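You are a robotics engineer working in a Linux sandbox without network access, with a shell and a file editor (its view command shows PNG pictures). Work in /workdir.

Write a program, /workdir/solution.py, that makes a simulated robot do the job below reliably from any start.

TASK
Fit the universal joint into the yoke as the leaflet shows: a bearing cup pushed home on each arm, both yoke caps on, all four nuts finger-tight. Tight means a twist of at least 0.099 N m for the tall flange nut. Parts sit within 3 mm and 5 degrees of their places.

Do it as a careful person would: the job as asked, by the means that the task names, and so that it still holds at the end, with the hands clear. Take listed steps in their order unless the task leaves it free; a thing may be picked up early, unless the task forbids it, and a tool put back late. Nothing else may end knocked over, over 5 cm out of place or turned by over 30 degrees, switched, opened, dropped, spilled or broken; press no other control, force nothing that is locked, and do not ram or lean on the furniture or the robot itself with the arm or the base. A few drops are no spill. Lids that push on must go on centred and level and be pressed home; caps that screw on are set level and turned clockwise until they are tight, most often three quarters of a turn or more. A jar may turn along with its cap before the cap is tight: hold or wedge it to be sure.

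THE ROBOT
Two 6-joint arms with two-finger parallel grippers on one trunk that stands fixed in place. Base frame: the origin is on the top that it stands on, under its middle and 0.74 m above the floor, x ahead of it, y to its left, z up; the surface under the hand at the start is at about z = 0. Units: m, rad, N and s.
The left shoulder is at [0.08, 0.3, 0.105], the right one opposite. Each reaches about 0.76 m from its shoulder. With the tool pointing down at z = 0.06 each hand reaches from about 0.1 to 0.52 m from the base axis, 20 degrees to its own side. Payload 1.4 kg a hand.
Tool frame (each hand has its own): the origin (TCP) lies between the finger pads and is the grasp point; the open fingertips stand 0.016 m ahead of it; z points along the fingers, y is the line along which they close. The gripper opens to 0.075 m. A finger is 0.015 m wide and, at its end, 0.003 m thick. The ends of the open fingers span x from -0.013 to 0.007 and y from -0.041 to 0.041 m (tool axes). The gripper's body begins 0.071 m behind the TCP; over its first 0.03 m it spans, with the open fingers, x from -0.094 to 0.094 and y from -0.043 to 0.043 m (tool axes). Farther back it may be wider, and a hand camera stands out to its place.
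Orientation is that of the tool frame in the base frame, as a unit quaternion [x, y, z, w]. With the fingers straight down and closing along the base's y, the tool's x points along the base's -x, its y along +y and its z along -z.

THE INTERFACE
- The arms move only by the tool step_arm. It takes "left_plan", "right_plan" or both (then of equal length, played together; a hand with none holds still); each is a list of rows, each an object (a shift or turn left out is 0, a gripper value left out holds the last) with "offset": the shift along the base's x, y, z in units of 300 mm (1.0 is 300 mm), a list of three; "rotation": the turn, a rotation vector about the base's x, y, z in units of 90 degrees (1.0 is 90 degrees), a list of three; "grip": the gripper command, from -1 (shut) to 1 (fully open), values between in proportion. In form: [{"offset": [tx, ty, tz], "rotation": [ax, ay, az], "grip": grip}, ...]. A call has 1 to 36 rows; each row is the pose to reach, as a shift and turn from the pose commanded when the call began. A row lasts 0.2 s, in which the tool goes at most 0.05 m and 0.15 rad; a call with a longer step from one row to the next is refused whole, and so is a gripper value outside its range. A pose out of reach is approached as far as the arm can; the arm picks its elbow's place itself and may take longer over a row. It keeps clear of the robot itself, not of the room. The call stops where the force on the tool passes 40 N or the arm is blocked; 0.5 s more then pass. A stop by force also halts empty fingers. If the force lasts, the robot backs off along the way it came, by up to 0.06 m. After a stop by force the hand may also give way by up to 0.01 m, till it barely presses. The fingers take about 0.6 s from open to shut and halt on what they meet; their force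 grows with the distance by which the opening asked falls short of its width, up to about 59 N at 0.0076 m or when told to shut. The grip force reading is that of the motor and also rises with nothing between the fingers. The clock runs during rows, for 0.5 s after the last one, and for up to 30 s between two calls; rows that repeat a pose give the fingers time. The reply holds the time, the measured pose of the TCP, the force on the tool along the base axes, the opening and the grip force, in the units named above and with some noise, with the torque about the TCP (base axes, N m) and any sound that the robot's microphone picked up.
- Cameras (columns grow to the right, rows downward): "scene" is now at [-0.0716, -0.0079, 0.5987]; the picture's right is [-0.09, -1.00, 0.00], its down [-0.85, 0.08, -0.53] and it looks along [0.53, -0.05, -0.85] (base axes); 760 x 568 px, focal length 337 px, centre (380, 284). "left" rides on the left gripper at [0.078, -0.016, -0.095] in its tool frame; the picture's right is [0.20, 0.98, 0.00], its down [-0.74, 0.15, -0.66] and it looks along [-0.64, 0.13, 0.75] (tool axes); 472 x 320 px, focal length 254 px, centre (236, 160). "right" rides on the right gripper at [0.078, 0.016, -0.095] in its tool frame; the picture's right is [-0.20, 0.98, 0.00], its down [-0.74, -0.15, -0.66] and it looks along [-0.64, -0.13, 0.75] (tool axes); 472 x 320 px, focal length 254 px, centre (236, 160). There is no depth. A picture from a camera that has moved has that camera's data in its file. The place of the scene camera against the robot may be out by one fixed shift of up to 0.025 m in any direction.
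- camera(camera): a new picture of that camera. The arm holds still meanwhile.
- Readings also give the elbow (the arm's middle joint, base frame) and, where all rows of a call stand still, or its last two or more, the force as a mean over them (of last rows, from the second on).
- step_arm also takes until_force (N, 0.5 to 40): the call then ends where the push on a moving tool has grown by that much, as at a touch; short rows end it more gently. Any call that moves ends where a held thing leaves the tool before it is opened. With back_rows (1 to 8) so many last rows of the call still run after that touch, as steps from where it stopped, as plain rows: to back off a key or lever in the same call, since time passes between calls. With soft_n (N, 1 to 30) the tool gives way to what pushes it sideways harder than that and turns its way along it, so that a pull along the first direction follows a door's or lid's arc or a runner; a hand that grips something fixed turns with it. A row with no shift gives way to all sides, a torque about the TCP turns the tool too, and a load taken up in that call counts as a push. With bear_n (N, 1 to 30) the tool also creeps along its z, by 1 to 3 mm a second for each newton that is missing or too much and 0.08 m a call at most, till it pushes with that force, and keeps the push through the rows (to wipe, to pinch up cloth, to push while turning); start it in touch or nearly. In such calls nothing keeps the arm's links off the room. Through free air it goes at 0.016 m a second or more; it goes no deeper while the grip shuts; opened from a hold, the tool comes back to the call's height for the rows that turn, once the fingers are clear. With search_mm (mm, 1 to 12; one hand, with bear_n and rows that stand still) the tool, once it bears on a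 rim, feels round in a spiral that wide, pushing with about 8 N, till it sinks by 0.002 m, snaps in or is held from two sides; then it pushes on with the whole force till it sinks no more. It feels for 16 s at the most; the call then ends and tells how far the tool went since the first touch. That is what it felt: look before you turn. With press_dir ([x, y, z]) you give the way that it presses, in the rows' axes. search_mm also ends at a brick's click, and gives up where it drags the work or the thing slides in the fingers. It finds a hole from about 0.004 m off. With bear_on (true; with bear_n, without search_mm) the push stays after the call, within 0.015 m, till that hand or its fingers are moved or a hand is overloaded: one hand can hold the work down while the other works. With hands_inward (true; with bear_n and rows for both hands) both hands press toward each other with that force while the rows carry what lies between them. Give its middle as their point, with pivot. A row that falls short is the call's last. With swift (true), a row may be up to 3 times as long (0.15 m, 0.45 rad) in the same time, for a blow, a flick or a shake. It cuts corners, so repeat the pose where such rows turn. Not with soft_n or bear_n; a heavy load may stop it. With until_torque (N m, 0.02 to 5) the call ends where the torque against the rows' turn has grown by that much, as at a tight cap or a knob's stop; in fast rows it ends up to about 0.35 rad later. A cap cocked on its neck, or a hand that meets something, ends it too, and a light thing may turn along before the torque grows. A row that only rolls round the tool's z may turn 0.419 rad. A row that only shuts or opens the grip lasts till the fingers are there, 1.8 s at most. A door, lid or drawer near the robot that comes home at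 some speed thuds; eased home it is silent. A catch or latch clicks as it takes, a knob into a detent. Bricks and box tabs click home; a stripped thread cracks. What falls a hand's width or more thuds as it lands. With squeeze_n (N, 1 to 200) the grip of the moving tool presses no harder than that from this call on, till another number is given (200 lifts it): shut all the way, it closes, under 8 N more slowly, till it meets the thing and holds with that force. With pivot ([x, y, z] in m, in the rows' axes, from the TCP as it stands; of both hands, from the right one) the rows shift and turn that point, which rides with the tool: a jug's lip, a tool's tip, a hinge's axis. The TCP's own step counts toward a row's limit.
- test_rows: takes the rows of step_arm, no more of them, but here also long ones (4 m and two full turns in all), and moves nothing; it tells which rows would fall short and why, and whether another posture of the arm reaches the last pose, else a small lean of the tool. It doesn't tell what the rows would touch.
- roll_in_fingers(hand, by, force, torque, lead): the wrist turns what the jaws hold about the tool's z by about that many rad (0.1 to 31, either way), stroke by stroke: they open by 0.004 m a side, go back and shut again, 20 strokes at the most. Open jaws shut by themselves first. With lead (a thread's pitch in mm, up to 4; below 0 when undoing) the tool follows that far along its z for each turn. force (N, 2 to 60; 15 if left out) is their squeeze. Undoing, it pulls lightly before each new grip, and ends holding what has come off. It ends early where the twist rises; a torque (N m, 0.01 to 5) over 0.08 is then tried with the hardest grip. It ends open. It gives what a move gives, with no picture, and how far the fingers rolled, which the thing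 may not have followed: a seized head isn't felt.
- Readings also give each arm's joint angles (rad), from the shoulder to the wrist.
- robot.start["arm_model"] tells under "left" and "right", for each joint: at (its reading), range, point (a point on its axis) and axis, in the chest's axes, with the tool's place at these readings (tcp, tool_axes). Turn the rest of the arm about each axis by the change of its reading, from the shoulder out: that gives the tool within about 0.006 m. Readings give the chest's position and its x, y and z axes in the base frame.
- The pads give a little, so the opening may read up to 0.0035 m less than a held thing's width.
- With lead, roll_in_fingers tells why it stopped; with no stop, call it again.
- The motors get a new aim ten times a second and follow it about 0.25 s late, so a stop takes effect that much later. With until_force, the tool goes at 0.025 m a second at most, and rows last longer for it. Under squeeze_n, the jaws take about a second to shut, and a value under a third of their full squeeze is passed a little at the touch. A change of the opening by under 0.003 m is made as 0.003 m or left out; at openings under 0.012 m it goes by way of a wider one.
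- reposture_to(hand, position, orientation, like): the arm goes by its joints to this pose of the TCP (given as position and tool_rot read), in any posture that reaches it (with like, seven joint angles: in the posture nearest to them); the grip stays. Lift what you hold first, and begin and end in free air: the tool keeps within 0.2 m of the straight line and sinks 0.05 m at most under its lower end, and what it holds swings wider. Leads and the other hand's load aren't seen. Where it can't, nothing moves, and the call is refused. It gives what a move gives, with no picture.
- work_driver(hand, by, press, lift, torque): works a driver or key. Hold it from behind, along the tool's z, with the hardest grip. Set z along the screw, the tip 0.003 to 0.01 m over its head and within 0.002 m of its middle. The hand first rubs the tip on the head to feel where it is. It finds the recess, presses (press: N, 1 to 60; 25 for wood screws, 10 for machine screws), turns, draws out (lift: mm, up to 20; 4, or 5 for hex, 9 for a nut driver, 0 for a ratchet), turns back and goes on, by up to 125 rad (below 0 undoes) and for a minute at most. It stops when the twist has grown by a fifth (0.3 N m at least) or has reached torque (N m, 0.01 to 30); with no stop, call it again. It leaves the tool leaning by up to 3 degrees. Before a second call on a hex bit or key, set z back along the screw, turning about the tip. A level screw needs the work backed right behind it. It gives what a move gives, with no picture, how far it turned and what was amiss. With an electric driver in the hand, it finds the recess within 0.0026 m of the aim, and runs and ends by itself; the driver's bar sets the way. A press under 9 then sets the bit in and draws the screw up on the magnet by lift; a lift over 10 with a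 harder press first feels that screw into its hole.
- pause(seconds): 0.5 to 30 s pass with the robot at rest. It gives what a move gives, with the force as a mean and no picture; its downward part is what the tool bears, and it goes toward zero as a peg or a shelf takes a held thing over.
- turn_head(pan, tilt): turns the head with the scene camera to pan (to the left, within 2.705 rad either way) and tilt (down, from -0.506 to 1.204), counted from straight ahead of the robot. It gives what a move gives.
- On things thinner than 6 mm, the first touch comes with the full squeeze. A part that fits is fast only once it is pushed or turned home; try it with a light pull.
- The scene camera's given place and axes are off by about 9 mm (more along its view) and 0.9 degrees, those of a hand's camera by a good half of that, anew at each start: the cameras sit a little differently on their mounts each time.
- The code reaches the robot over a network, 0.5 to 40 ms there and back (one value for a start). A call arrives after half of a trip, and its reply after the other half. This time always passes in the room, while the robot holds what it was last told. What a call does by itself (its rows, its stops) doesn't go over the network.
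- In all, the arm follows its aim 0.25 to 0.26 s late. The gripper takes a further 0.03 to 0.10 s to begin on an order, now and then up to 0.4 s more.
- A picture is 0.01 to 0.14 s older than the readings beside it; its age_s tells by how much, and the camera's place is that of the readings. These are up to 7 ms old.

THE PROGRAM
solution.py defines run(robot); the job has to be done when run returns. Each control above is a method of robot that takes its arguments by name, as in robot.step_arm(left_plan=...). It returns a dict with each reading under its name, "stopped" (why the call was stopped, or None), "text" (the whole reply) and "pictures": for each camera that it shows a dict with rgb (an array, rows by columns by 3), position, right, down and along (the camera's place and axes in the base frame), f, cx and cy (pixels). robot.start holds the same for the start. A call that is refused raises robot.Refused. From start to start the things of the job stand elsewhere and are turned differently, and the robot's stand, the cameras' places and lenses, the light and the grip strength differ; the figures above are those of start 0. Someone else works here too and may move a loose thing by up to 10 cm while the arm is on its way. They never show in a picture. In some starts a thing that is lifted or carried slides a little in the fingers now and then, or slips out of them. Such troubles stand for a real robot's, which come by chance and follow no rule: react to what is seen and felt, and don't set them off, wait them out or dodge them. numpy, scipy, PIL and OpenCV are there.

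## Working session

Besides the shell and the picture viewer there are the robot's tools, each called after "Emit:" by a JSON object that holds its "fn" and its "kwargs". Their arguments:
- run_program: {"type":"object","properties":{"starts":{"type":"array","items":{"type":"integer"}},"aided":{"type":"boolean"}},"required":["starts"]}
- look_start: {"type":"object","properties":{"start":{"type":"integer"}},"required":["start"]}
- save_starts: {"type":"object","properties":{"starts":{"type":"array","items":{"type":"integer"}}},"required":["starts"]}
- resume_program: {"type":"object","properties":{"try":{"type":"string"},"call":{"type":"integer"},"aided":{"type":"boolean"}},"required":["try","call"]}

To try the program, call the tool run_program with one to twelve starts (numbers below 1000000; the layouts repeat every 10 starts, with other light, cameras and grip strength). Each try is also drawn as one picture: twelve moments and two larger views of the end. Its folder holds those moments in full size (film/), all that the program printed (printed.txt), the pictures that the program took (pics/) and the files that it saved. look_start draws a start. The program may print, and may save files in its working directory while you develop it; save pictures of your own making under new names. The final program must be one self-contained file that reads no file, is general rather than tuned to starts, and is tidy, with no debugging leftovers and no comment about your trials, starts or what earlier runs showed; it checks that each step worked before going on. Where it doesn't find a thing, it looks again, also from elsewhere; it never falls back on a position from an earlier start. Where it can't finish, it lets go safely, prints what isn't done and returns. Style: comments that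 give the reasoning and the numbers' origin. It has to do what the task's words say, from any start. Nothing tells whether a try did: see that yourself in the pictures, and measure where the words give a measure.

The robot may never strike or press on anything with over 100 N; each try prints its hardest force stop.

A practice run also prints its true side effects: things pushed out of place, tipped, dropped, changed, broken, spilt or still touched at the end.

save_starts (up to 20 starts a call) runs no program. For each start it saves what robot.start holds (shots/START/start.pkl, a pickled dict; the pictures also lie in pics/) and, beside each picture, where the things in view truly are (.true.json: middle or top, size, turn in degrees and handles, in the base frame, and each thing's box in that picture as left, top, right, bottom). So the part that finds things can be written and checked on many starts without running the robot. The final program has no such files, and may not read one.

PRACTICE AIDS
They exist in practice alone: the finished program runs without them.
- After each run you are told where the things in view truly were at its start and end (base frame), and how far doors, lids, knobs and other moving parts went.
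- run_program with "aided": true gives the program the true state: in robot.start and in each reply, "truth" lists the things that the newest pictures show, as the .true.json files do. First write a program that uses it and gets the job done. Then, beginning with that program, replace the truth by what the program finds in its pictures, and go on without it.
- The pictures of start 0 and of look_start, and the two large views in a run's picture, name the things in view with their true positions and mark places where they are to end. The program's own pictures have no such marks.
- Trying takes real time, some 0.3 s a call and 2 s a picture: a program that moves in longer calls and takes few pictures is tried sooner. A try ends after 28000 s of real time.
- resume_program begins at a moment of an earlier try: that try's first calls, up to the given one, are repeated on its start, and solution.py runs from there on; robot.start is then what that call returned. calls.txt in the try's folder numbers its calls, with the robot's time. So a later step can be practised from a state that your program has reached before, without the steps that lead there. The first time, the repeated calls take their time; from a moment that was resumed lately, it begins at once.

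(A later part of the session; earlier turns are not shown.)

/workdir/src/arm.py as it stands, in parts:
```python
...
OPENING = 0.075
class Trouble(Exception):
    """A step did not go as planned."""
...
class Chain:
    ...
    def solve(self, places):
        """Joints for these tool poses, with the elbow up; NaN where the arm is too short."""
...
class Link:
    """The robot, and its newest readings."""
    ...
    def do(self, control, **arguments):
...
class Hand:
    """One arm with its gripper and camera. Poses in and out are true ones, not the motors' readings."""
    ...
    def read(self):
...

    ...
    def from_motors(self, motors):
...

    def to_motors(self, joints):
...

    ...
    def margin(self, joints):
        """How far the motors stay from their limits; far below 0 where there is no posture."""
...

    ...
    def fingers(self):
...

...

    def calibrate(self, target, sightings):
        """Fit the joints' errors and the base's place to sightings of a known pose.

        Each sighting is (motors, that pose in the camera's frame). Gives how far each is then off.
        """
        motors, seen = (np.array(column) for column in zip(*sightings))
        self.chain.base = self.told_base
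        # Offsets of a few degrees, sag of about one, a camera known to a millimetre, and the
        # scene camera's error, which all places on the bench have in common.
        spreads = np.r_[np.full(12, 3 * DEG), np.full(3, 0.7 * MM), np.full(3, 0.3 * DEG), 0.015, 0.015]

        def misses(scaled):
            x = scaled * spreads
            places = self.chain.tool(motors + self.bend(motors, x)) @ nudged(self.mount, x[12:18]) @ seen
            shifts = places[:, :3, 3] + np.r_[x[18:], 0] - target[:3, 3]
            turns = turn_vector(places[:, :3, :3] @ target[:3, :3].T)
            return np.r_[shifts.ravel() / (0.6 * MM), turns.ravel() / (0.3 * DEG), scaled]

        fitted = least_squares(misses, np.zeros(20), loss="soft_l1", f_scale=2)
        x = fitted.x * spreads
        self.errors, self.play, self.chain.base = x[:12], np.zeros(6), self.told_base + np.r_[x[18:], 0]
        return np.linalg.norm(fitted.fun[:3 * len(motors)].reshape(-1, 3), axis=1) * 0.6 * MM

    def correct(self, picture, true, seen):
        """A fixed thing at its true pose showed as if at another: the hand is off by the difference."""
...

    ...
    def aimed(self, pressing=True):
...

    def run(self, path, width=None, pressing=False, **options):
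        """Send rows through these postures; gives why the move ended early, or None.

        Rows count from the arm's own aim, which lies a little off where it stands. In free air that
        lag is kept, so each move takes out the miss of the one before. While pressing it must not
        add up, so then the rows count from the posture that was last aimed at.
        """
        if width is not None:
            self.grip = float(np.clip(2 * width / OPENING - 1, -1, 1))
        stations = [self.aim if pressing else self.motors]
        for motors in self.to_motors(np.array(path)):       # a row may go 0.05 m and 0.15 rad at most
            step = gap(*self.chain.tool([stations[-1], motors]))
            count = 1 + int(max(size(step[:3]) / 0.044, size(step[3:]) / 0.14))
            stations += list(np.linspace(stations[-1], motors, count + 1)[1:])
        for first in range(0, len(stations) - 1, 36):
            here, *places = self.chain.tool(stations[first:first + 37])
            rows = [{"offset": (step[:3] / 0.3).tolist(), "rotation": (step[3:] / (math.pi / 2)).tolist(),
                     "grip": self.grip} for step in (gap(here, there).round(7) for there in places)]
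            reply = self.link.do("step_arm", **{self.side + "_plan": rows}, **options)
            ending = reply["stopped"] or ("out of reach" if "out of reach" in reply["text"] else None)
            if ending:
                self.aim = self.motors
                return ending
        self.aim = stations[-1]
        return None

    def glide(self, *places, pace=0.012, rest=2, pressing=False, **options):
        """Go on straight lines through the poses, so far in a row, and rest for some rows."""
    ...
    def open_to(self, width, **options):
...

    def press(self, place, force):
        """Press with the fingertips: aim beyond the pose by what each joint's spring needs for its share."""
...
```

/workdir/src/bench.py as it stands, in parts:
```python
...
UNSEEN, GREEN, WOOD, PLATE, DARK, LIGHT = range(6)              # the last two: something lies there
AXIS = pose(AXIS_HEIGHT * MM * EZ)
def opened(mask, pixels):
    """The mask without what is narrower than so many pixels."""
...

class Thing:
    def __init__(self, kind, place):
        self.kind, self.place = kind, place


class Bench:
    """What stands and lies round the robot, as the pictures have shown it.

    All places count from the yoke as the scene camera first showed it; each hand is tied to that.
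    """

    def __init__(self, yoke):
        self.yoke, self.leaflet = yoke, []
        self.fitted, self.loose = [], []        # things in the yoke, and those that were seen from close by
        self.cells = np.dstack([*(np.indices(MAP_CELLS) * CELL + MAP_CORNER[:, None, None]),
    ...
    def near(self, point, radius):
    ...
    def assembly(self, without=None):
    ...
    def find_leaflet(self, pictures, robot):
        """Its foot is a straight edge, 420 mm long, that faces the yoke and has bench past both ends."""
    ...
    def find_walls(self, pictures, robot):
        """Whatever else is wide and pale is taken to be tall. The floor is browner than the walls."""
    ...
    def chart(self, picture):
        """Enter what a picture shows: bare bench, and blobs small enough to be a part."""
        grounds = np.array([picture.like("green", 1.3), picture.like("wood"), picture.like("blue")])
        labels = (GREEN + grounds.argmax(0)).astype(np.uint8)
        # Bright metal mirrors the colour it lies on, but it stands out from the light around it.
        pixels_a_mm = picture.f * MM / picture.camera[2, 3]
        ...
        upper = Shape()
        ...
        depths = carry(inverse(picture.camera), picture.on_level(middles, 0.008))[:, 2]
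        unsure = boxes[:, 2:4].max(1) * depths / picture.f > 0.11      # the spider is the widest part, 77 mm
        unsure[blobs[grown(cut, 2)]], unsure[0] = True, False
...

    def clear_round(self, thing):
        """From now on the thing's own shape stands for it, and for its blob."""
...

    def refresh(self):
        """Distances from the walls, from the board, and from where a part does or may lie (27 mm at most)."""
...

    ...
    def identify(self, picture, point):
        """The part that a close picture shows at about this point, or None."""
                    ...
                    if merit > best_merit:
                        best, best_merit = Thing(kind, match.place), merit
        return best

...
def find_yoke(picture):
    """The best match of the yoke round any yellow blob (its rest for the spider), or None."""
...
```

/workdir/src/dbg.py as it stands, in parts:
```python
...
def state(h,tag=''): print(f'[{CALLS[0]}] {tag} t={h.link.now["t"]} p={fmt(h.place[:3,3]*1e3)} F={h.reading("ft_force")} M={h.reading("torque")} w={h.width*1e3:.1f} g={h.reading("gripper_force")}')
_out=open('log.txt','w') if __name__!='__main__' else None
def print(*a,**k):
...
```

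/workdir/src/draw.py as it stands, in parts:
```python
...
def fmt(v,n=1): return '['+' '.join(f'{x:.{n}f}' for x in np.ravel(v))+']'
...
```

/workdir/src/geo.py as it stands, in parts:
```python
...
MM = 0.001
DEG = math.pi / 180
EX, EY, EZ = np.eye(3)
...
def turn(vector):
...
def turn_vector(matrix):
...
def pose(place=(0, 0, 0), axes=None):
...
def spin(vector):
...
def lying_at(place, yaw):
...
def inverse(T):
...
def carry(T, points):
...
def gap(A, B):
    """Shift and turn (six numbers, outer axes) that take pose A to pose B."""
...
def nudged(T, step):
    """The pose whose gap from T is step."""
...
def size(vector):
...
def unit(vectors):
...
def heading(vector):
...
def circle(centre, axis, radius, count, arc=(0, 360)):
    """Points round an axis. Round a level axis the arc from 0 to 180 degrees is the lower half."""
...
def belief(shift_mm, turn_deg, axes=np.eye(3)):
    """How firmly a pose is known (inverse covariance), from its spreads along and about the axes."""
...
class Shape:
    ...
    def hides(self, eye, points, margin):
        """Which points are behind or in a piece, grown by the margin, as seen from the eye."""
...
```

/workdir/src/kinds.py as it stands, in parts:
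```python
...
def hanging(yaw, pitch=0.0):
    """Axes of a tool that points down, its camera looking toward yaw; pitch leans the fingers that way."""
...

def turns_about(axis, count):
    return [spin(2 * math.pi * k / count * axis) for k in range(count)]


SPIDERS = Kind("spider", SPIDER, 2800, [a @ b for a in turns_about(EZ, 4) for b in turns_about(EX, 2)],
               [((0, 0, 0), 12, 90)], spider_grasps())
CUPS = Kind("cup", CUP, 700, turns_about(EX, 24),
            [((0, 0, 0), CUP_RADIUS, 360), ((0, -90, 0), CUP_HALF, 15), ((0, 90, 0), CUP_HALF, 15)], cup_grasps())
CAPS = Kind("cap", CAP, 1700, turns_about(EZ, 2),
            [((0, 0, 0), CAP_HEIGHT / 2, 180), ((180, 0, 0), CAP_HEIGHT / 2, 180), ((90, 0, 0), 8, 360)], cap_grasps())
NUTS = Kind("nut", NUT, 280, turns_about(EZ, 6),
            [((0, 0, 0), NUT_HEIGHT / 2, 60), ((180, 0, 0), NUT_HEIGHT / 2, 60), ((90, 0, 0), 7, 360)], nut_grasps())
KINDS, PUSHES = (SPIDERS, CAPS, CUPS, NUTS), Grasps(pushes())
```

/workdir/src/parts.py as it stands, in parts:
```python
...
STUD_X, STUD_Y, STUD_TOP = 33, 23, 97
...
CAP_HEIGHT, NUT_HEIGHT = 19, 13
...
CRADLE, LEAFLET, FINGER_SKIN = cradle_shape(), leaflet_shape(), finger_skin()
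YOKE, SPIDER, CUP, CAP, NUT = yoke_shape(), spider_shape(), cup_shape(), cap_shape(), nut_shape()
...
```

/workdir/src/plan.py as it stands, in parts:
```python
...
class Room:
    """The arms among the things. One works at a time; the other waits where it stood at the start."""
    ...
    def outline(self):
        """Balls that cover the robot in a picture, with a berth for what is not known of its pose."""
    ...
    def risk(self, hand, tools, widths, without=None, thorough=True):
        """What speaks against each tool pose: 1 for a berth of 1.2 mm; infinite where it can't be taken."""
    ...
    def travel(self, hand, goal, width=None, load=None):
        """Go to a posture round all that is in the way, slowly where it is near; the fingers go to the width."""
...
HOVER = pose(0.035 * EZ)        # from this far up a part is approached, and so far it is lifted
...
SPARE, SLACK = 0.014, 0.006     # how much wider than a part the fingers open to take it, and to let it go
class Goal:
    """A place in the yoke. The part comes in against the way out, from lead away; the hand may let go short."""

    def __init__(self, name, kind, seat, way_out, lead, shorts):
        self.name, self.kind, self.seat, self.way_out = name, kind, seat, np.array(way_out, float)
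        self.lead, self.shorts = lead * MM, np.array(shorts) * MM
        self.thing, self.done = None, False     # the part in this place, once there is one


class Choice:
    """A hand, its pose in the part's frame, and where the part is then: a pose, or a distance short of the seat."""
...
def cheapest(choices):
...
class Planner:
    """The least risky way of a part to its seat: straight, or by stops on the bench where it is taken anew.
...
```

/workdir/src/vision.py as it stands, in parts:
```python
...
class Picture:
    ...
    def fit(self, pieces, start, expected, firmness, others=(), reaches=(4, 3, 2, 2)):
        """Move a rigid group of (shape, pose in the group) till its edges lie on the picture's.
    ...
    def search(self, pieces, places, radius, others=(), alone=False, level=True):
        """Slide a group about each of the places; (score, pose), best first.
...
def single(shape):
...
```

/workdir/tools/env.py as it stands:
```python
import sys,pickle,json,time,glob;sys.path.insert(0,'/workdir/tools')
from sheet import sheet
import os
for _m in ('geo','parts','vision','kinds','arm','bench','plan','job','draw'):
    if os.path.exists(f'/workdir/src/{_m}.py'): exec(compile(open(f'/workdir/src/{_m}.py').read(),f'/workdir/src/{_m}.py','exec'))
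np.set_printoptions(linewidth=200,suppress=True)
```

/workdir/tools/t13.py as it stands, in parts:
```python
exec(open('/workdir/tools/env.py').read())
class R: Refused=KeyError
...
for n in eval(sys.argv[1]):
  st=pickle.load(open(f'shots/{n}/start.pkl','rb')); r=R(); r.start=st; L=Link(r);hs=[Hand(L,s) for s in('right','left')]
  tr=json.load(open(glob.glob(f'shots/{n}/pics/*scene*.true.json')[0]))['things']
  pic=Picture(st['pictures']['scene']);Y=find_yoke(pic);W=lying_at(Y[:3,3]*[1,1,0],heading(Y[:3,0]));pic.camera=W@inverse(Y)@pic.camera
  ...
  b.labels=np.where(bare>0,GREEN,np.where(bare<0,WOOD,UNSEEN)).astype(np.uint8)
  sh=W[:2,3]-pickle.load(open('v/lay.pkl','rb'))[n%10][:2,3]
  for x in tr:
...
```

View /workdir/v/a.png

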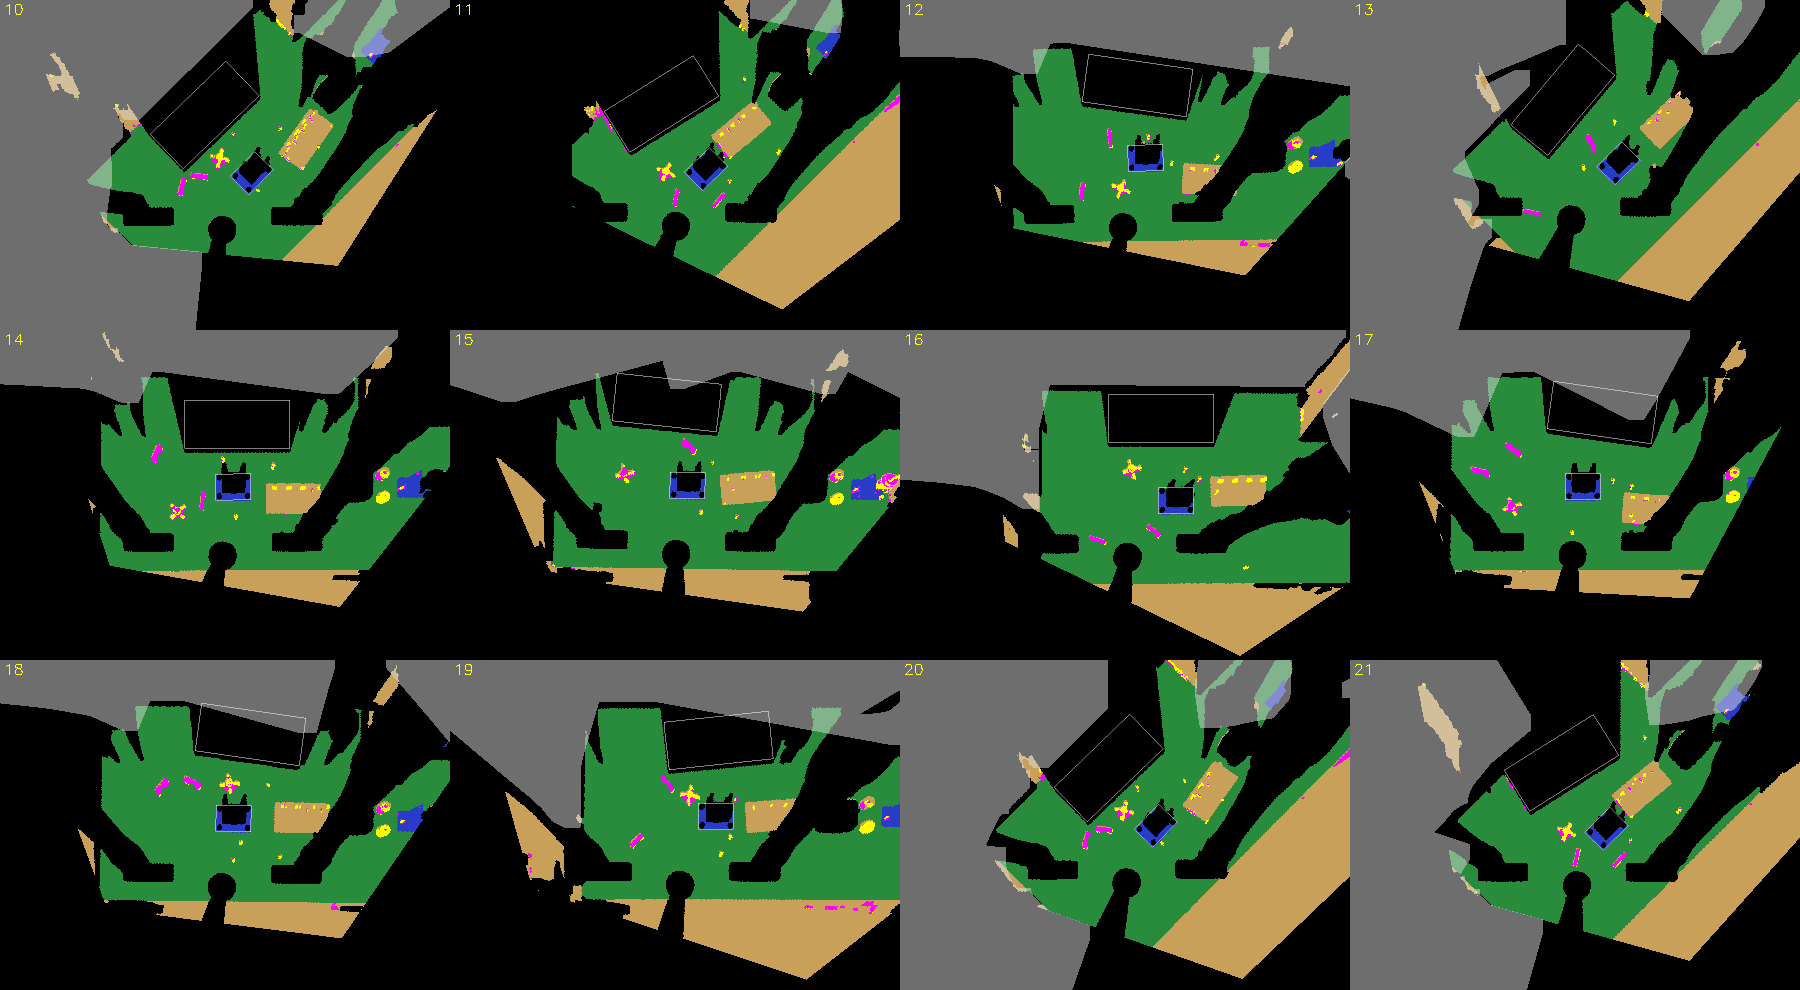

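```bash
cd /workdir; cat > src/scout.py <<'EOF'


# ---------------------------------------------------------------- finding things

SEARCH_RADIUS = 0.55        # round the yoke; what lies farther off belongs to the next work place


class Scout:
    """Finds things: first from the head, then from close by with a hand's camera."""

    def __init__(self, robot):
        self.link = Link(robot)
        self.hands = [Hand(self.link, side) for side in ("right", "left")]
        self.busy = None            # the hand that is not parked
        self.errand = None          # that hand, and the pose it was last sent to
        self.held = None            # the part in it; its place is the part's pose in the tool's frame
        self.visits = []            # (point, camera's place) of the close pictures of this search
        self.head_error, self.bench, self.room = np.eye(4), None, None

    # ---- from the head

    def head_picture(self, pan):
        self.link.do("turn_head", pan=pan, tilt=1.1)
        return Picture(self.link.do("camera", camera="scene")["pictures"]["scene"])

    def survey(self):
        """Find the yoke, take it to stand level on the bench, and map what is round it."""
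        start = self.link.now["pictures"]
        pictures = [Picture(start["scene"]), self.head_picture(0.6), self.head_picture(-0.9)]
        for picture in pictures + [Picture(start[hand.side]) for hand in self.hands]:
            seen = find_yoke(picture)
            if seen is not None:
                break
        else:
            raise Trouble("the yoke is nowhere to be seen")
        yoke = lying_at(seen[:3, 3] * [1, 1, 0], heading(seen[:3, 0]))
        if picture in pictures:
            self.head_error = inverse(picture.told) @ yoke @ inverse(seen) @ picture.told
        self.bench = Bench(yoke)
        self.room = Room(self.hands, self.bench)
        pictures = [self.levelled(picture) for picture in pictures]
        self.bench.find_leaflet(pictures, self.room.outline())
        self.bench.find_walls(pictures, self.room.outline())
        for picture in pictures[::-1]:
            self.bench.chart(picture)

    def levelled(self, picture):
        """A head picture with its camera put where the yoke shows it to be."""
        yoke, picture.camera = self.bench.yoke, picture.told @ self.head_error
        match = picture.fit(single(YOKE), yoke, yoke, belief([8, 8, 3], [0.2, 0.2, 1]), self.bench.assembly()[1:],
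                            reaches=(8, 6, 4, 3, 2, 2))
        if match.share > 0.45:
            picture.camera = yoke @ inverse(match.place) @ picture.camera
        return picture

    def rescan(self, point):
        self.bench.chart(self.levelled(self.head_picture(float(np.clip(heading(point + 0.2 * EX), -1.2, 1.2)))))

    # ---- getting about

    def load(self):
        return self.held and (self.held.kind.shape, self.held.place)

    def park(self):
        if self.busy:
            self.room.travel(self.busy, self.busy.from_motors(self.busy.home), OPENING)
        self.busy = None

    def go(self, hand, tool, width=None):
        if hand is not self.busy:
            self.park()
        self.busy, self.errand, hand.play = hand, (hand, tool), np.zeros(6)
        joints = hand.chain.solve(tool)
        if hand.margin(joints) < 0:
            raise Trouble("the place is out of reach")
        self.room.travel(hand, joints, width, self.load())

    def views(self, hand, point, *distances, without=None):
        """Poses to look at a point from, their costs, and where the camera is in each."""
        tools, costs = self.room.views(hand, point, *distances)
        eyes = (tools @ hand.mount)[:, :3, 3]
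        for shape, place in self.bench.assembly(without) + self.bench.leaflet:
            costs += 3 * shape.hides(carry(inverse(place), point), carry(inverse(place), eyes), 0.002)
        way = np.abs(hand.chain.solve(tools) - hand.joints) @ [0.2, 0.1, 0.1, 0.1, 0.1, 0.15]
        return tools, costs + way + 0.5 * (hand is not self.busy) + 0.7 * (not hand.calibrated), eyes

    def calibrate(self, hand):
        """Sight the yoke from postures as unlike as may be, and fit the arm's errors to that."""
        yoke, tried, sightings, pictures = self.bench.yoke, [], [], []
        other = self.hands[hand is self.hands[0]]
        while len(sightings) < 6 and len(tried) < 12:
            tools, costs, _ = self.views(hand, carry(yoke, 0.05 * EZ), (0.2, 0.24, 0.29), without=YOKE)
            if not len(tools):
                break
            joints = hand.chain.solve(tools)
            if tried:
                apart = np.linalg.norm((joints[:, None] - tried) * [2, 1, 1, 1, 1, 0.3], axis=-1)
                costs = 0.4 * costs - apart.min(1)
            tried.append(joints[costs.argmin()])
            self.go(hand, tools[costs.argmin()], OPENING)
            picture = hand.look(mend_mount=len(tried) < 4)
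            match = sight_yoke(picture, yoke, self.bench.assembly()[1:], rough=len(sightings) < 3)
            if match.share > 0.5:
                sightings.append((picture.motors, inverse(picture.camera) @ match.place))
                picture.camera = yoke @ inverse(sightings[-1][1])
                pictures.append(picture)
                misses = hand.calibrate(yoke, sightings, other if other.calibrated else None)
        if len(sightings) < 3 or np.median(misses) > 2 * MM:
            raise Trouble(f"the {hand.side} hand gets no clear sight of the yoke")
        hand.calibrated = True
        if not other.calibrated:
            other.chain.base = other.told_base + hand.chain.base - hand.told_base
        for picture in pictures:
            self.bench.chart(picture)

    def look(self, hand):
        """A hand's picture, tied to the yoke where enough of that shows from close by."""
        picture, yoke = hand.look(), self.bench.yoke
        others = self.bench.assembly()[1:] + ([(self.held.kind.shape, picture.tool @ self.held.place)] if self.held else [])
        if size(picture.camera[:3, 3] - yoke[:3, 3]) < 0.33:
            match = sight_yoke(picture, yoke, others)
            if match.share > 0.4 and match.count > 100:
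                hand.correct(picture, yoke, match.place)
        return picture

    def visit(self, point, without=None, across=None):
        """A close picture of a point from a side that is new, and across a direction; None if no hand gets there."""
        options = []
        for hand in self.hands:
            tools, costs, eyes = self.views(hand, point, without=without)
            for before, eye in self.visits:
                costs += 2 * (size(before - point) < 0.04) * np.exp(-((eyes - eye) ** 2).sum(1) / 0.1 ** 2)
            if across is not None:
                costs += 3 * (unit(eyes - point) @ across) ** 2
            options += [Choice(cost, hand, place=tool) for cost, tool in zip(costs, tools)]
        best = cheapest(options)
        if best.hand and not best.hand.calibrated:
            self.calibrate(best.hand)
            return self.visit(point, without, across)
        self.visits.append((point, (best.place @ best.hand.mount)[:3, 3] if best.hand else point))
        if best.hand is None:
            return None
        self.go(best.hand, best.place, OPENING)
        return self.look(best.hand)

    # ---- searching

    def doubt(self, points):
        """What speaks against looking at each point: its distance from the yoke, and earlier looks."""
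        away = np.linalg.norm(points[..., :2] - self.bench.yoke[:2, 3], axis=-1)
        before = sum(np.exp(-((points - point)[..., :2] ** 2).sum(-1) / 0.03 ** 2) for point, _ in self.visits)
        return np.where(away < SEARCH_RADIUS, 1.5 * away + 1.5 * before, np.inf)

    def find(self, kind, hint):
        """A loose part of this kind. The likeliest blobs come first, then a look from the head, then what was hidden."""
        bench, self.visits = self.bench, []
        for attempt in range(30):
            known = [thing for thing in bench.loose if thing.kind is kind]
            if known:
                return min(known, key=lambda thing: size(thing.place[:3, 3] - hint))
            if attempt % 4 == 2:
                self.rescan(hint)
            if attempt == 18:
                bench.forget(bench.yoke[:3, 3], SEARCH_RADIUS)
            glimpses = [(misfit + self.doubt(point), point) for point, misfit in bench.glimpses(kind)]
            cost, point = min(glimpses, key=lambda entry: entry[0], default=(np.inf, None))
            if cost > 1.9 + 0.1 * attempt:
                hidden = bench.hiding_places()
                if not len(hidden):
                    continue
                point = hidden[np.argmin(self.doubt(hidden) + 3 * np.linalg.norm(hidden - hint, axis=1))]
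            picture = self.visit(point)
            if picture is not None:
                self.take_in(picture, point)
        raise Trouble(f"no {kind.name} is to be found")

    def take_in(self, picture, point):
        """Chart a close picture and name the blob that is nearest to the point."""
        self.bench.chart(picture)
        blobs = [middle for middle, _ in self.bench.glimpses(NUTS) if size((middle - point)[:2]) < 0.04]
        thing = self.bench.identify(picture, min(blobs, key=lambda middle: size(middle - point), default=point))
        if thing:
            self.bench.enter(thing)
EOF
cat > src/job.py <<'EOF'


# ---------------------------------------------------------------- the job

SQUEEZE = 35                # N to carry a part with
NUT_HOME = 91.5 * MM        # the height of a nut's middle when it is down on the cap
TIGHT = 0.15                # N m at which a stroke stops: half as much again as the task asks


def plan_of_work(yoke):
    """The leaflet's steps: the spider, the cups in the saddles, the free cups, the caps, the nuts crosswise."""
    centre = yoke @ AXIS
    yield Goal("the spider", SPIDERS, centre, EZ, lead=15, catch=2, shorts=[0])
    for k, arm in zip((0, 2, 1, 3), ("first saddle", "second saddle", "first free arm", "second free arm")):
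        seat = centre @ spin(k * 90 * DEG * EZ) @ lying_at(32.3 * MM * EX, math.pi)
        yield Goal(f"the cup of the {arm}", CUPS, seat, -EX, lead=20, catch=12, shorts=[0, 3, 6, 9])
    for side, name in ((1, "first"), (-1, "second")):
        seat = centre @ lying_at(np.array([side * STUD_X, 0, CAP_HEIGHT / 2]) * MM, math.pi / 2)
        yield Goal(f"the {name} cap", CAPS, seat, EZ, lead=35, catch=27, shorts=[0, 3, 6])
    for a, b, name in ((1, 1, "first"), (-1, -1, "second"), (1, -1, "third"), (-1, 1, "fourth")):
        seat = yoke @ pose(np.array([a * STUD_X, b * STUD_Y, STUD_TOP + 2]) * MM)      # where its thread takes
        yield Goal(f"the {name} nut", NUTS, seat, EZ, lead=8, catch=2, shorts=[0])


class Fitter(Scout):
    """Brings the parts to their places."""

    def __init__(self, robot):
        super().__init__(robot)
        self.goals, self.planner, self.hint = [], None, None

    # ---- measuring

    def seat(self, goal):
        """A cup's place follows the spider, which has a millimetre of play; in a saddle it follows half way."""
        if goal.kind is not CUPS:
            return goal.seat
        spider = self.goals[0]
        on_arm = spider.thing.place @ inverse(spider.seat) @ goal.seat
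        in_saddle = abs(goal.seat[:3, 0] @ self.bench.yoke[:3, 0]) > 0.5
        place = goal.seat[:3, 3] + (on_arm - goal.seat)[:3, 3] * [1, 1, 0] * (0.5 if in_saddle else 1.0) + 0.3 * MM * EZ
        return pose(place, goal.seat[:3, :3] if in_saddle else lying_at(place, heading(on_arm[:3, 0]))[:3, :3])

    def way_out(self, goal):
        return self.seat(goal)[:3, :3] @ goal.way_out

    def standing_out(self, goal, place):
        return float((place - self.seat(goal))[:3, 3] @ self.way_out(goal))

    def measure(self, picture, goal, distances):
        """The best match of a part that is on its way in, about so far from its seat."""
        seat, along = self.seat(goal), np.abs(goal.way_out)
        firmness = belief(0.7 + 4 * along, 1.5 + 10 * along * (goal.kind is NUTS), seat[:3, :3])
        others = self.bench.assembly(goal.thing) + self.carried(picture)
        turns = (-20, 0, 20) if goal.kind is NUTS else (0,)
        starts = [seat @ pose(goal.way_out * distance) @ spin(angle * DEG * EZ) for distance in distances for angle in turns]
        starts = [start for _, start in picture.search(single(goal.kind.shape), starts, 2, others)[:3]] or starts[:1]
        return max((picture.fit(single(goal.kind.shape), start, start, firmness, others, reaches=(3, 2, 2)) for start in starts),
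                   key=lambda match: match.share)

    def follow_spider(self, picture):
        spider = self.goals[0]
        match = picture.fit(single(SPIDER), spider.thing.place, spider.seat, belief([1, 1, 0.3], [0.5, 0.5, 3]),
                            self.bench.assembly(spider.thing) + self.carried(picture))
        if match.share > 0.45 and match.count > 50:
            spider.thing.place = match.place

    def check(self, goal):
        """Look where the part truly is; gives how far it stands out. One that is not there is to be found anew."""
        self.visits, seat = [], self.seat(goal)
        for _ in range(3):
            picture = self.visit(seat[:3, 3] + 0.012 * EZ, goal.thing, self.way_out(goal))
            if picture is None:
                break
            if goal.kind is CUPS:
                self.follow_spider(picture)
            lowest = NUT_HOME - seat[2, 3] if goal.kind is NUTS else 0
            match = self.measure(picture, goal, np.arange(lowest, goal.lead, 1.5 * MM))
            if match.share > 0.5 and match.count > 25:
                goal.thing.place = match.place
                return self.standing_out(goal, match.place)
        self.bench.fitted.remove(goal.thing)
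        goal.thing, goal.done = None, False
        self.lose_track(seat[:3, 3])
        raise Trouble(f"{goal.name} is not in its place")

    def relocate(self, picture, thing, radius):
        """A loose part's pose, if it lies within so many metres of where it was."""
        pieces, others = single(thing.kind.shape), self.bench.assembly()
        turned = [nudged(thing.place, np.r_[0, 0, 0, 0, 0, angle * DEG]) for angle in (-8, 0, 8)]
        pixels = int(radius * picture.f / size((thing.place - picture.camera)[:3, 3]))
        for _, start in picture.search(pieces, turned, pixels, others)[:1]:
            match = picture.fit(pieces, start, start, belief([5, 5, 1], [0.5, 0.5, 10]), others)
            if match.share > 0.5:
                return match.place
        self.bench.loose.remove(thing)
        self.lose_track(thing.place[:3, 3])
        self.bench.chart(picture)
        raise Trouble(f"the {thing.kind.name} is no longer where it was")

    def lose_track(self, point):
        self.hint = point * [1, 1, 0]
        self.bench.forget(point, 0.14)      # someone may have moved it by 0.1 m

    def watch(self, hand):
        """A picture with a part in the hand: is it still there, and has it slid?"""
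        picture, held = self.look(hand), self.held
        if hand.width > 0.006:
            pieces, expected, others = single(held.kind.shape), picture.tool @ held.place, self.bench.assembly()
            firmness = belief([2, 0.5, 2], [2, 6, 2], picture.tool[:3, :3])
            match = picture.fit(pieces, expected, expected, firmness, others, reaches=(5, 4, 3, 2, 2))
            if match.share < 0.6:
                starts = [nudged(expected, np.r_[picture.tool[:3, 2] * z, picture.tool[:3, 1] * angle * DEG])
                          for z in (-0.004, 0, 0.004, 0.008) for angle in range(-60, 61, 10)]
                matches = [picture.fit(pieces, start, start, firmness, others)
                           for _, start in picture.search(pieces, starts, 10, others, level=False)[:4]]
                match = max([match] + [other for other in matches if other.share > match.share + 0.08],
                            key=lambda one: one.share)
            if match.share > 0.3:
                held.place = inverse(picture.tool) @ match.place
            return picture
        self.held = None
        self.lose_track(hand.place[:3, 3])
        raise Trouble(f"the {held.kind.name} has slipped out of the fingers")

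    # ---- taking and putting

    def withdraw(self, hand, distance=0.025):
        """Out along the fingers as far as the arm lets it, and a little up."""
        place = hand.chain.tool(hand.aimed())
        for share in (1, 0.5):
            away = pose(0.003 * EZ) @ place @ pose(-share * distance * EZ)
            if hand.margin(hand.chain.solve(away)) > 0:
                hand.glide(away, pressing=True, rest=1)
                return

    def pick(self, goal):
        thing = self.find(goal.kind, self.hint)
        choice = self.planner.pick(thing)
        hand, planned = choice.hand, thing.place
        if not np.isfinite(choice.cost):
            self.bench.loose.remove(thing)
            self.lose_track(thing.place[:3, 3])
            raise Trouble(f"there is no way to take the {thing.kind.name}")
        if not hand.calibrated:
            self.planner = None
            return self.calibrate(hand)
        self.go(hand, HOVER @ thing.place @ choice.grasp, min(choice.width + SPARE, OPENING))
        place = self.relocate(self.look(hand), thing, 0.02)
        thing.place = settled(place, thing.place)
        if size(gap(planned, place) * [1, 1, 1, 0.03, 0.03, 0.03]) > 0.008:
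            return self.bench.clear_round(thing)        # the grasp is to be chosen anew
        for height in (0.012, 0, 0, 0):
            if hand.glide(pose(height * EZ) @ place @ choice.grasp, pace=0.01):
                self.withdraw(hand)
                raise Trouble("the fingers met something")
            place = self.relocate(self.look(hand), thing, 0.005)
            thing.place = settled(place, thing.place)
            if height == 0 and size(gap(place @ choice.grasp, hand.place)[:3]) < 1.0 * MM:
                break
        self.grip(hand, thing, choice.width)
        self.held = Thing(thing.kind, inverse(hand.place) @ place)
        self.held.place[1, 3] = inverse(choice.grasp)[1, 3]     # the pads have centred it
        self.bench.loose.remove(thing)
        hand.glide(HOVER @ hand.place, pace=0.008)
        self.watch(hand)

    def grip(self, hand, thing, width):
        """The pads give by 0.3 to 1 mm. A wider reading means that they hold more, such as a cup's cradle."""
        hand.open_to(0, squeeze_n=SQUEEZE)
        if not -3.5 * MM < hand.width - width < (0 if thing.kind is CUPS else 2.2 * MM):
            hand.open_to(min(width + SPARE, OPENING))
            self.withdraw(hand)
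            raise Trouble(f"the fingers did not close on the {thing.kind.name} as they should")

    def let_go(self, hand, spare):
        thing = Thing(self.held.kind, hand.place @ self.held.place)
        hand.open_to(min(hand.width + spare + MM, OPENING))
        self.held = None
        self.withdraw(hand)
        return thing

    def put(self, goal):
        hand = self.busy
        choice = self.planner.put(hand, inverse(self.held.place), hand.width + MM)
        if not np.isfinite(choice.cost):
            raise Trouble(f"there is no way to put the {goal.kind.name} in")
        if choice.short is None:
            self.put_down(hand, choice.place)
        else:
            self.insert(goal, hand, choice)

    def has_slid(self, planned):
        return size(gap(planned, self.held.place) * [1, 1, 1, 0.025, 0.025, 0.025]) > 0.003

    def put_down(self, hand, place):
        planned, shape = self.held.place, self.held.kind.shape
        self.go(hand, HOVER @ place @ inverse(planned))
        self.watch(hand)
        if self.has_slid(planned):
            return
        lowest = carry(place, shape.corners)[:, 2].min()
        for height in (0.006, -1.5 * MM):       # a little into the bench, so that it is sure to be down
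            hand.glide(pose((height - lowest) * EZ) @ place @ inverse(self.held.place), pace=0.008)
        thing = self.let_go(hand, SPARE)
        thing.place = thing.kind.at_rest(thing.place)
        self.bench.enter(thing)
        self.hint = thing.place[:3, 3]

    def insert(self, goal, hand, choice):
        """Line the part up by sight just outside its place, and move it in. If it meets a rim, try a little aside."""
        def tool(distance, aside=np.zeros(3)):
            return pose(self.way_out(goal) * distance + aside) @ self.seat(goal) @ choice.place @ inverse(self.held.place)

        def sighted():
            picture = self.watch(hand)
            if goal.kind is CUPS:
                self.follow_spider(picture)
            return picture.tool

        planned, out = self.held.place, self.way_out(goal)
        self.go(hand, tool(goal.lead + 0.008))
        sighted()
        for aside in [np.zeros(3), *circle((0, 0, 0), out, 0.8 * MM, 4)]:
            for distance in (0.003, 0, 0, 0):
                if self.has_slid(planned):
                    return
                hand.glide(tool(goal.lead + distance, aside), pace=0.008)
                miss = gap(sighted(), tool(goal.lead, aside))
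                if distance == 0 and size(np.cross(miss[:3], out)) < 0.6 * MM and size(np.cross(miss[3:], out)) < 1.5 * DEG:
                    break
            hand.glide(tool(goal.catch - 2.5 * MM, aside), pace=0.004)
            if self.standing_out(goal, sighted() @ self.held.place) < goal.catch:
                break
            hand.glide(tool(goal.lead + 0.005), pace=0.008, pressing=True)
            sighted()
        else:
            raise Trouble(f"{goal.name} does not go in")
        if choice.short + 1.5 * MM < goal.catch:
            hand.glide(tool(choice.short - MM, aside), pace=0.004, pressing=True)
        goal.thing = self.let_go(hand, SLACK)
        goal.thing.place = goal.thing.place @ inverse(choice.place)
        self.bench.fitted.append(goal.thing)

    # ---- bringing home

    def push(self, goal, force):
        """Push the part in with the tips of the shut fingers."""
        out, seat = self.way_out(goal), self.seat(goal)
        face = seat @ pose(goal.way_out * (goal.kind.shape.corners @ goal.way_out).max(),
                           turn(np.cross(goal.way_out, EX) * math.pi / 2))
        back = pose(out * (max(self.standing_out(goal, goal.thing.place), 0) + 0.005))
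        ends = face @ PUSHES.poses
        best = cheapest(Choice(cost + 0.5 * (hand is not self.busy) + 2 * (not hand.calibrated), hand, place=end)
                        for hand in self.hands
                        for cost, end in zip(self.room.risk(hand, np.array([ends, back @ ends]), 0.0, goal.thing).max(0), ends))
        hand = best.hand
        if not np.isfinite(best.cost):
            raise Trouble(f"the fingers can't get behind {goal.name}")
        if not hand.calibrated:
            return self.calibrate(hand)
        self.go(hand, pose(out * 0.004) @ back @ best.place, 0.0)
        self.look(hand)
        hand.glide(back @ best.place)
        if not hand.glide(best.place, pace=0.003, rest=0, pressing=True):
            hand.press(best.place, -out * force)
        hand.glide(back @ best.place, pace=0.005, rest=0, pressing=True)
        goal.pushes += 1
        goal.thing.place = seat

    def stroke(self, hand, nut):
        """The cost, the start and the length (rad) of the longest clear clockwise stroke from a grip on two flats."""
        upright = pose((FINGER_SKIN[0, 2] - 3.2 * MM + 1.5 * MM) * EZ, hanging(0))
        angles = np.arange(-12, 36) * 15 * DEG
        tools = np.array([nut.place @ spin(-angle * EZ) @ upright for angle in angles])
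        risks = self.room.risk(hand, tools, 0.022, nut)
        best = Choice(np.inf)
        for first in range(0, 24, 4):
            for last in range(first + 3, first + 16):
                cost = 0.3 * risks[first:last + 1].max() + 6 / (last - first)
                if cost < best.cost:
                    best = Choice(cost, hand, place=tools[first], short=angles[last] - angles[first])
        return best

    def screw(self, goal):
        """Turn the nut down stroke by stroke. It is tight when it is down and twice refuses the torque."""
        nut, refusals = goal.thing, 0
        nut.place = lying_at([*goal.seat[:2, 3], nut.place[2, 3]], heading(nut.place[:3, 0]))
        hand = min(self.hands, key=lambda hand: self.stroke(hand, nut).cost + (not hand.calibrated))
        stroke = self.stroke(hand, nut)
        if not np.isfinite(stroke.cost):
            raise Trouble(f"no hand can turn {goal.name}")
        if not hand.calibrated:
            return self.calibrate(hand)
        self.go(hand, pose(0.018 * EZ) @ stroke.place, 0.022)
        heights = []
        for count in range(24):
            picture = self.look(hand)
            match = picture.fit(single(NUT), nut.place, nut.place, belief([0.7, 0.7, 1.5], [1, 1, 10]), self.bench.assembly(nut))
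            if match.share > 0.4:
                nut.place = lying_at([*goal.seat[:2, 3], match.place[2, 3]], heading(match.place[:3, 0]))
            heights.append(nut.place[2, 3])
            if refusals >= 2 or (len(heights) > 6 and heights[-6] - heights[-1] < 1.0 * MM):
                break
            stroke = self.stroke(hand, nut)
            near_home = heights[-1] < NUT_HOME + 2 * MM
            hand.glide(stroke.place, pace=0.008)
            if count == 0:
                self.look(hand)
                hand.glide(stroke.place)
            hand.open_to(0, squeeze_n=20)
            before = hand.joints
            down = pose(-(0.8 * MM + stroke.short / (2 * math.pi) * 1.25 * MM) * EZ)
            end = down @ stroke.place @ spin(stroke.short * EZ)
            path = [hand.chain.solve(nudged(stroke.place, share * np.r_[end[:3, 3] - stroke.place[:3, 3], -stroke.short * EZ]))
                    for share in (0.25, 0.5, 0.75, 1, 1)]
            ending = hand.run(path, pressing=True, until_torque=TIGHT, swift=not near_home)
            turned = abs(hand.joints[5] - before[5])
            nut.place = lying_at(nut.place[:3, 3] - turned / (2 * math.pi) * 1.25 * MM * EZ, heading(nut.place[:3, 0]) - turned)
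            refusals = refusals + 1 if ending and "torque" in ending and (refusals == 0 or turned < 25 * DEG) else 0
            hand.open_to(0.022)
            hand.run([hand.chain.solve(self.stroke(hand, nut).place)] * 2, pressing=True, swift=True)
        self.withdraw(hand, 0.02)
        if refusals < 2 or heights[-1] > NUT_HOME + 1.3 * MM:
            raise Trouble(f"{goal.name} does not go down")

    def finish(self, goal):
        out = self.check(goal)
        if goal.kind is NUTS:
            self.screw(goal)
            goal.done = True
        elif out < 1.5 * MM and (goal.pushes or goal.kind is not CUPS):
            goal.done = True
        elif goal.pushes < 4:
            self.push(goal, 8 + 5 * goal.pushes)
        else:
            raise Trouble(f"{goal.name} does not go home")

    # ---- the whole

    def achieve(self, goal):
        """Each step goes by what is in the hand and in the yoke, so after a trouble the work goes on from there."""
        self.planner, self.hint, self.room.failures = None, self.bench.yoke[:3, 3], []
        troubles = 0
        for _ in range(60):
            try:
                if goal.done:
                    return
                if goal.thing:
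                    self.finish(goal)
                    continue
                self.planner = self.planner or Planner(self.room, goal, self.seat(goal))
                (self.put if self.held else self.pick)(goal)
            except Trouble as trouble:
                print(f"Working on {goal.name}: {trouble}.")
                troubles += 1
                if troubles > 12:
                    raise
                self.planner = None
                if self.errand:
                    self.room.failures.append(self.errand)
        raise Trouble(f"{goal.name} takes too many steps")

    def work(self):
        if self.bench is None:
            self.survey()
            self.goals = list(plan_of_work(self.bench.yoke))
        for goal in self.goals:
            self.achieve(goal)

    def leave(self):
        if self.held:
            self.let_go(self.busy, SPARE)
        self.park()


def run(robot):
    fitter = Fitter(robot)
    for part in (fitter.work, fitter.leave):
        try:
            part()
        except Trouble as trouble:
            print(f"Stopped: {trouble}.")
    missing = [goal.name for goal in fitter.goals if not goal.done] if fitter.goals else ["all of it"]
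    print("Not done: " + ", ".join(missing) + "." if missing else "The joint is fitted and the nuts are tight.")
EOF
python3 - <<'EOF'
p='/workdir/src/scout.py'; s=open(p).read()
s=s.replace('''    def park(self):''','''    def carried(self, picture):
        return [(self.held.kind.shape, picture.tool @ self.held.place)] if self.held else []

    def park(self):''')
s=s.replace('''        others = self.bench.assembly()[1:] + ([(self.held.kind.shape, picture.tool @ self.held.place)] if self.held else [])
''','').replace("match = sight_yoke(picture, yoke, others)","match = sight_yoke(picture, yoke, self.bench.assembly()[1:] + self.carried(picture))")
s=s.replace("carry(yoke, 0.05 * EZ), (0.2, 0.24, 0.29), without=YOKE)","carry(yoke, 0.056 * EZ), (0.2, 0.24, 0.29))")
open(p,'w').write(s)

p='/workdir/src/bench.py'; s=open(p).read()
s=s.replace('''    def refresh(self):''','''    def enter(self, thing):
        self.loose = [other for other in self.loose if size((other.place - thing.place)[:3, 3]) > 0.012] + [thing]
        self.clear_round(thing)

    def forget(self, point, radius):
        """What lies there is no longer known; the board is taken to be where it was."""
        self.labels[self.near(point, radius) & (self.labels != WOOD)] = UNSEEN
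        self.refresh()

    def hiding_places(self):
        """Points of the bench that no picture has shown, and that nothing is known to stand on."""
        points = self.cells[::4, ::4][(opened(self.labels == UNSEEN, 4) & self.top & ~self.walls)[::4, ::4]]
        for shape, place in self.assembly() + self.leaflet:
            points = points[shape.distance(carry(inverse(place), points + 0.004 * EZ)) > 0.006]
        return points

    def refresh(self):''')
s=s.replace("best, best_merit = Thing(kind, match.place), merit","best, best_merit = Thing(kind, settled(match.place, start)), merit")
s=s.replace('''class Thing:''','''def settled(place, before):
    """A part that has slid and turned on the bench to about this place has kept its height and its tilt."""
    step = gap(before, place)
    return nudged(before, step * [1, 1, 0, 0, 0, 1])


class Thing:''')
s+='''

def sight_yoke(picture, yoke, others, rough=False):
    """The yoke as a hand's picture shows it. Rough: the hand may be off by 6 degrees and 20 mm."""
    if not rough:
        return picture.fit(single(YOKE), yoke, yoke, belief(3, 1), others, reaches=(7, 5, 3, 2, 2))
    places = [pose(picture.camera[:3, 2] * depth * MM) @ yoke @ spin(angle * DEG * EZ)
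              for depth in range(-20, 21, 10) for angle in (-6, 0, 6)]
    starts = [start for _, start in picture.search(single(YOKE), places, 70, others, level=False)[:3]] or [yoke]
    return max((picture.fit(single(YOKE), start, yoke, belief(20, 4), others, reaches=(10, 8, 6, 4, 3, 2, 2))
                for start in starts), key=lambda match: match.share)
'''
open(p,'w').write(s)

p='/workdir/src/kinds.py'; s=open(p).read()
s=s.replace('''

def turns_about(''','''
    def at_rest(self, place):
        """The rest on the bare bench that is nearest to a pose."""
        options = [(rest, place @ symmetry) for rest, _ in self.rests for symmetry in self.symmetries]
        rest, place = max(options, key=lambda option: option[0][2, :3] @ option[1][2, :3])
        return lying_at(place[:3, 3] * [1, 1, 0], turn_vector(place[:3, :3] @ rest[:3, :3].T)[2]) @ rest


def turns_about(''')
open(p,'w').write(s)

p='/workdir/src/plan.py'; s=open(p).read()
s=s.replace('''    def __init__(self, name, kind, seat, way_out, lead, shorts):''','''    def __init__(self, name, kind, seat, way_out, lead, catch, shorts):''')
s=s.replace('''        self.lead, self.shorts = lead * MM, np.array(shorts) * MM
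        self.thing, self.done = None, False     # the part in this place, once there is one''','''        self.lead, self.catch, self.shorts = lead * MM, catch * MM, np.array(shorts) * MM
        self.thing, self.pushes, self.done = None, 0, False     # the part in this place, once there is one''')
s=s.replace('''"""A place in the yoke. The part comes in against the way out, from lead away; the hand may let go short."""''','''"""A place in the yoke. The part comes in against the way out, which is given in the seat's frame.

    Distances along it (mm): at lead the part is still free, within catch it is guided, and at one
    of the shorts the hand may let go.
    """''')
open(p,'w').write(s)

p='/workdir/src/arm.py'; s=open(p).read()
s=s.replace('''    def calibrate(self, target, sightings):
        """Fit the joints' errors and the base's place to sightings of a known pose.

        Each sighting is (motors, that pose in the camera's frame). Gives how far each is then off.
        """
        motors, seen = (np.array(column) for column in zip(*sightings))
        self.chain.base = self.told_base
''','''    def calibrate(self, target, sightings, known=None):
        """Fit the joints' errors and the base's place to sightings of a known pose.

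        Each sighting is (motors, that pose in the camera's frame). Gives how far each is then off.
        A hand that is known already tells where the trunk stands.
        """
        motors, seen = (np.array(column) for column in zip(*sightings))
        self.chain.base = self.told_base + (known.chain.base - known.told_base if known else 0)
''')
s=s.replace("np.full(3, 0.3 * DEG), 0.015, 0.015]","np.full(3, 0.3 * DEG), np.full(2, 0.003 if known else 0.015)]")
s=s.replace("self.chain.base = x[:12], np.zeros(6), self.told_base + np.r_[x[18:], 0]","self.chain.base = x[:12], np.zeros(6), self.chain.base + np.r_[x[18:], 0]")
s=s.replace('''        for motors in self.to_motors(np.array(path)):       # a row may go 0.05 m and 0.15 rad at most
            step = gap(*self.chain.tool([stations[-1], motors]))
            count = 1 + int(max(size(step[:3]) / 0.044, size(step[3:]) / 0.14))''','''        for motors in self.to_motors(np.array(path)):       # a row may go 0.05 m and 0.15 rad at most
            step = gap(*self.chain.tool([stations[-1], motors]))
            turning = max(size(step[3:]), abs(motors[5] - stations[-1][5]))
            count = 1 + int(max(size(step[:3]) / 0.044, turning / (0.4 if options.get("swift") else 0.14)))''')
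open(p,'w').write(s)
EOF
sed -i "s/'plan','job','draw'/'plan','scout','job','draw'/" tools/env.py
cat > tools/t14.py <<'EOF'
# offline planner test with true places
exec(open('/workdir/tools/env.py').read())
class R: Refused=KeyError
def true_thing(x,sh):
    k={k.name:k for k in KINDS}.get(x['name'].split()[-1])
    if k is None or 'leaflet' in x['name']: return None
    c=np.array(x['centre'])+np.r_[sh,0]
    T=lying_at(c,x['yaw']*DEG)
    if k is CUPS: T=T@spin(math.pi/2*EZ)
    if k is NUTS and x['tilt']>45: T=T@spin(math.pi/2*EX)
    return Thing(k,T)
def setup(n):
  st=pickle.load(open(f'shots/{n}/start.pkl','rb')); r=R(); r.start=st; f=Fitter(r)
  f.head_picture=lambda pan: Picture(st['pictures']['scene'])
  f.survey(); b=f.bench; f.goals=list(plan_of_work(b.yoke))
  tr=json.load(open(glob.glob(f'shots/{n}/pics/*scene*.true.json')[0]))['things']
  sh=b.yoke[:2,3]-pickle.load(open('v/lay.pkl','rb'))[n%10][:2,3]
  b.labels[(b.labels==UNSEEN)&b.top]=GREEN
  for x in tr:
    t=true_thing(x,sh)
    if t: b.enter(t)
  b.labels[b.labels>=DARK]=GREEN;b.refresh()
  for h in f.hands: h.calibrated=True; h.chain.base=h.told_base+np.r_[sh,0]
  return f
def desc(T): 
    z=T[:3,2]; return f'{fmt(T[:3,3]*1e3,0)} lean {math.acos(-z[2])/DEG:.0f}'
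if __name__=='__main__':
 for n in eval(sys.argv[1]):
  f=setup(n); b=f.bench; print('== start',n)
  for g in f.goals:
    known=[t for t in b.loose if t.kind is g.kind]
    if not known: print(g.name,'none'); g.thing=Thing(g.kind,g.seat); b.fitted.append(g.thing); continue
    thing=min(known,key=lambda t:size(t.place[:3,3]-b.yoke[:3,3]))
    t=time.time(); P=Planner(f.room,g,f.seat(g)); txt=f'{g.name[4:]:28s} {fmt(thing.place[:3,3]*1e3,0)} direct '+fmt([P.direct[h].min() for h in f.hands])
    for k in range(5):
        c=P.pick(thing)
        if not np.isfinite(c.cost): txt+=' NO PICK'; b.loose.remove(thing); break
        txt+=f' | {c.hand.side[0]} {c.cost:.1f} w{c.width*1e3:.0f} lean{math.acos(-(thing.place@c.grasp)[2,2])/DEG:.0f}'
        b.loose.remove(thing)
        d=P.put(c.hand,c.grasp,c.width)
        if not np.isfinite(d.cost): txt+=' NO PUT'; break
        if d.short is not None: txt+=f' seat {d.cost:.1f} short {d.short*1e3:.0f} lean{math.acos(-(g.seat@d.place@c.grasp)[2,2])/DEG:.0f}'; break
        thing=Thing(g.kind,g.kind.at_rest(d.place)); txt+=f' stop {d.cost:.1f} {fmt(thing.place[:3,3]*1e3,0)}'; b.loose.append(thing)
    g.thing=Thing(g.kind,g.seat); b.fitted.append(g.thing)
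    if g.kind is NUTS: txt+=' strokes '+' '.join(f'{s.cost:.1f}/{(s.short or 0)/DEG:.0f}' for s in (f.stroke(h,g.thing) for h in f.hands))
    print(txt,f'{time.time()-t:.1f}s',flush=True)
EOF
python3 tools/t14.py '(9,)'
```

```text
== start 9
spider                       [336 -49 12] direct [0.3 0.3] | l 0.5 w34 lean40 seat 0.3 short 0 lean40 0.0s
cup of the first saddle      [284 -300 22] direct [1.2 inf] | r 1.8 w27 lean40 seat 1.1 short 9 lean40 1.9s
cup of the second saddle     [288 -356 22] direct [1.2 1.1] | r 4.9 w27 lean20 stop 4.7 [364 -136 14] | l 2.0 w27 lean30 seat 1.1 short 9 lean30 4.6s
cup of the first free arm    [293 -412 22] direct [0.5 1.4] | r 4.1 w27 lean20 stop 3.5 [172 8 13] | r 0.8 w27 lean10 seat 0.5 short 0 lean10 5.7s
the cup of the second free arm none
first cap                    [388 40 10] direct [0.3 0.7] | r 0.5 w16 lean30 seat 0.3 short 0 lean30 0.7s
second cap                   [161 165 10] direct [0.3 0.3] | r 0.5 w16 lean40 seat 0.3 short 0 lean40 0.5s
first nut                    [178 -212 7] direct [0.3 0.3] | r 0.7 w13 lean0 seat 0.3 short 0 lean0 strokes 0.6/180 inf/0 0.4s
second nut                   [331 -232 7] direct [0.3 0.3] | r 0.7 w13 lean10 seat 0.3 short 0 lean10 strokes 0.5/210 inf/0 0.5s
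third nut                    [111 -175 7] direct [0.3 0.3] | r 0.7 w13 lean0 seat 0.3 short 0 lean0 strokes 0.5/225 inf/0 0.5s
the fourth nut none
```

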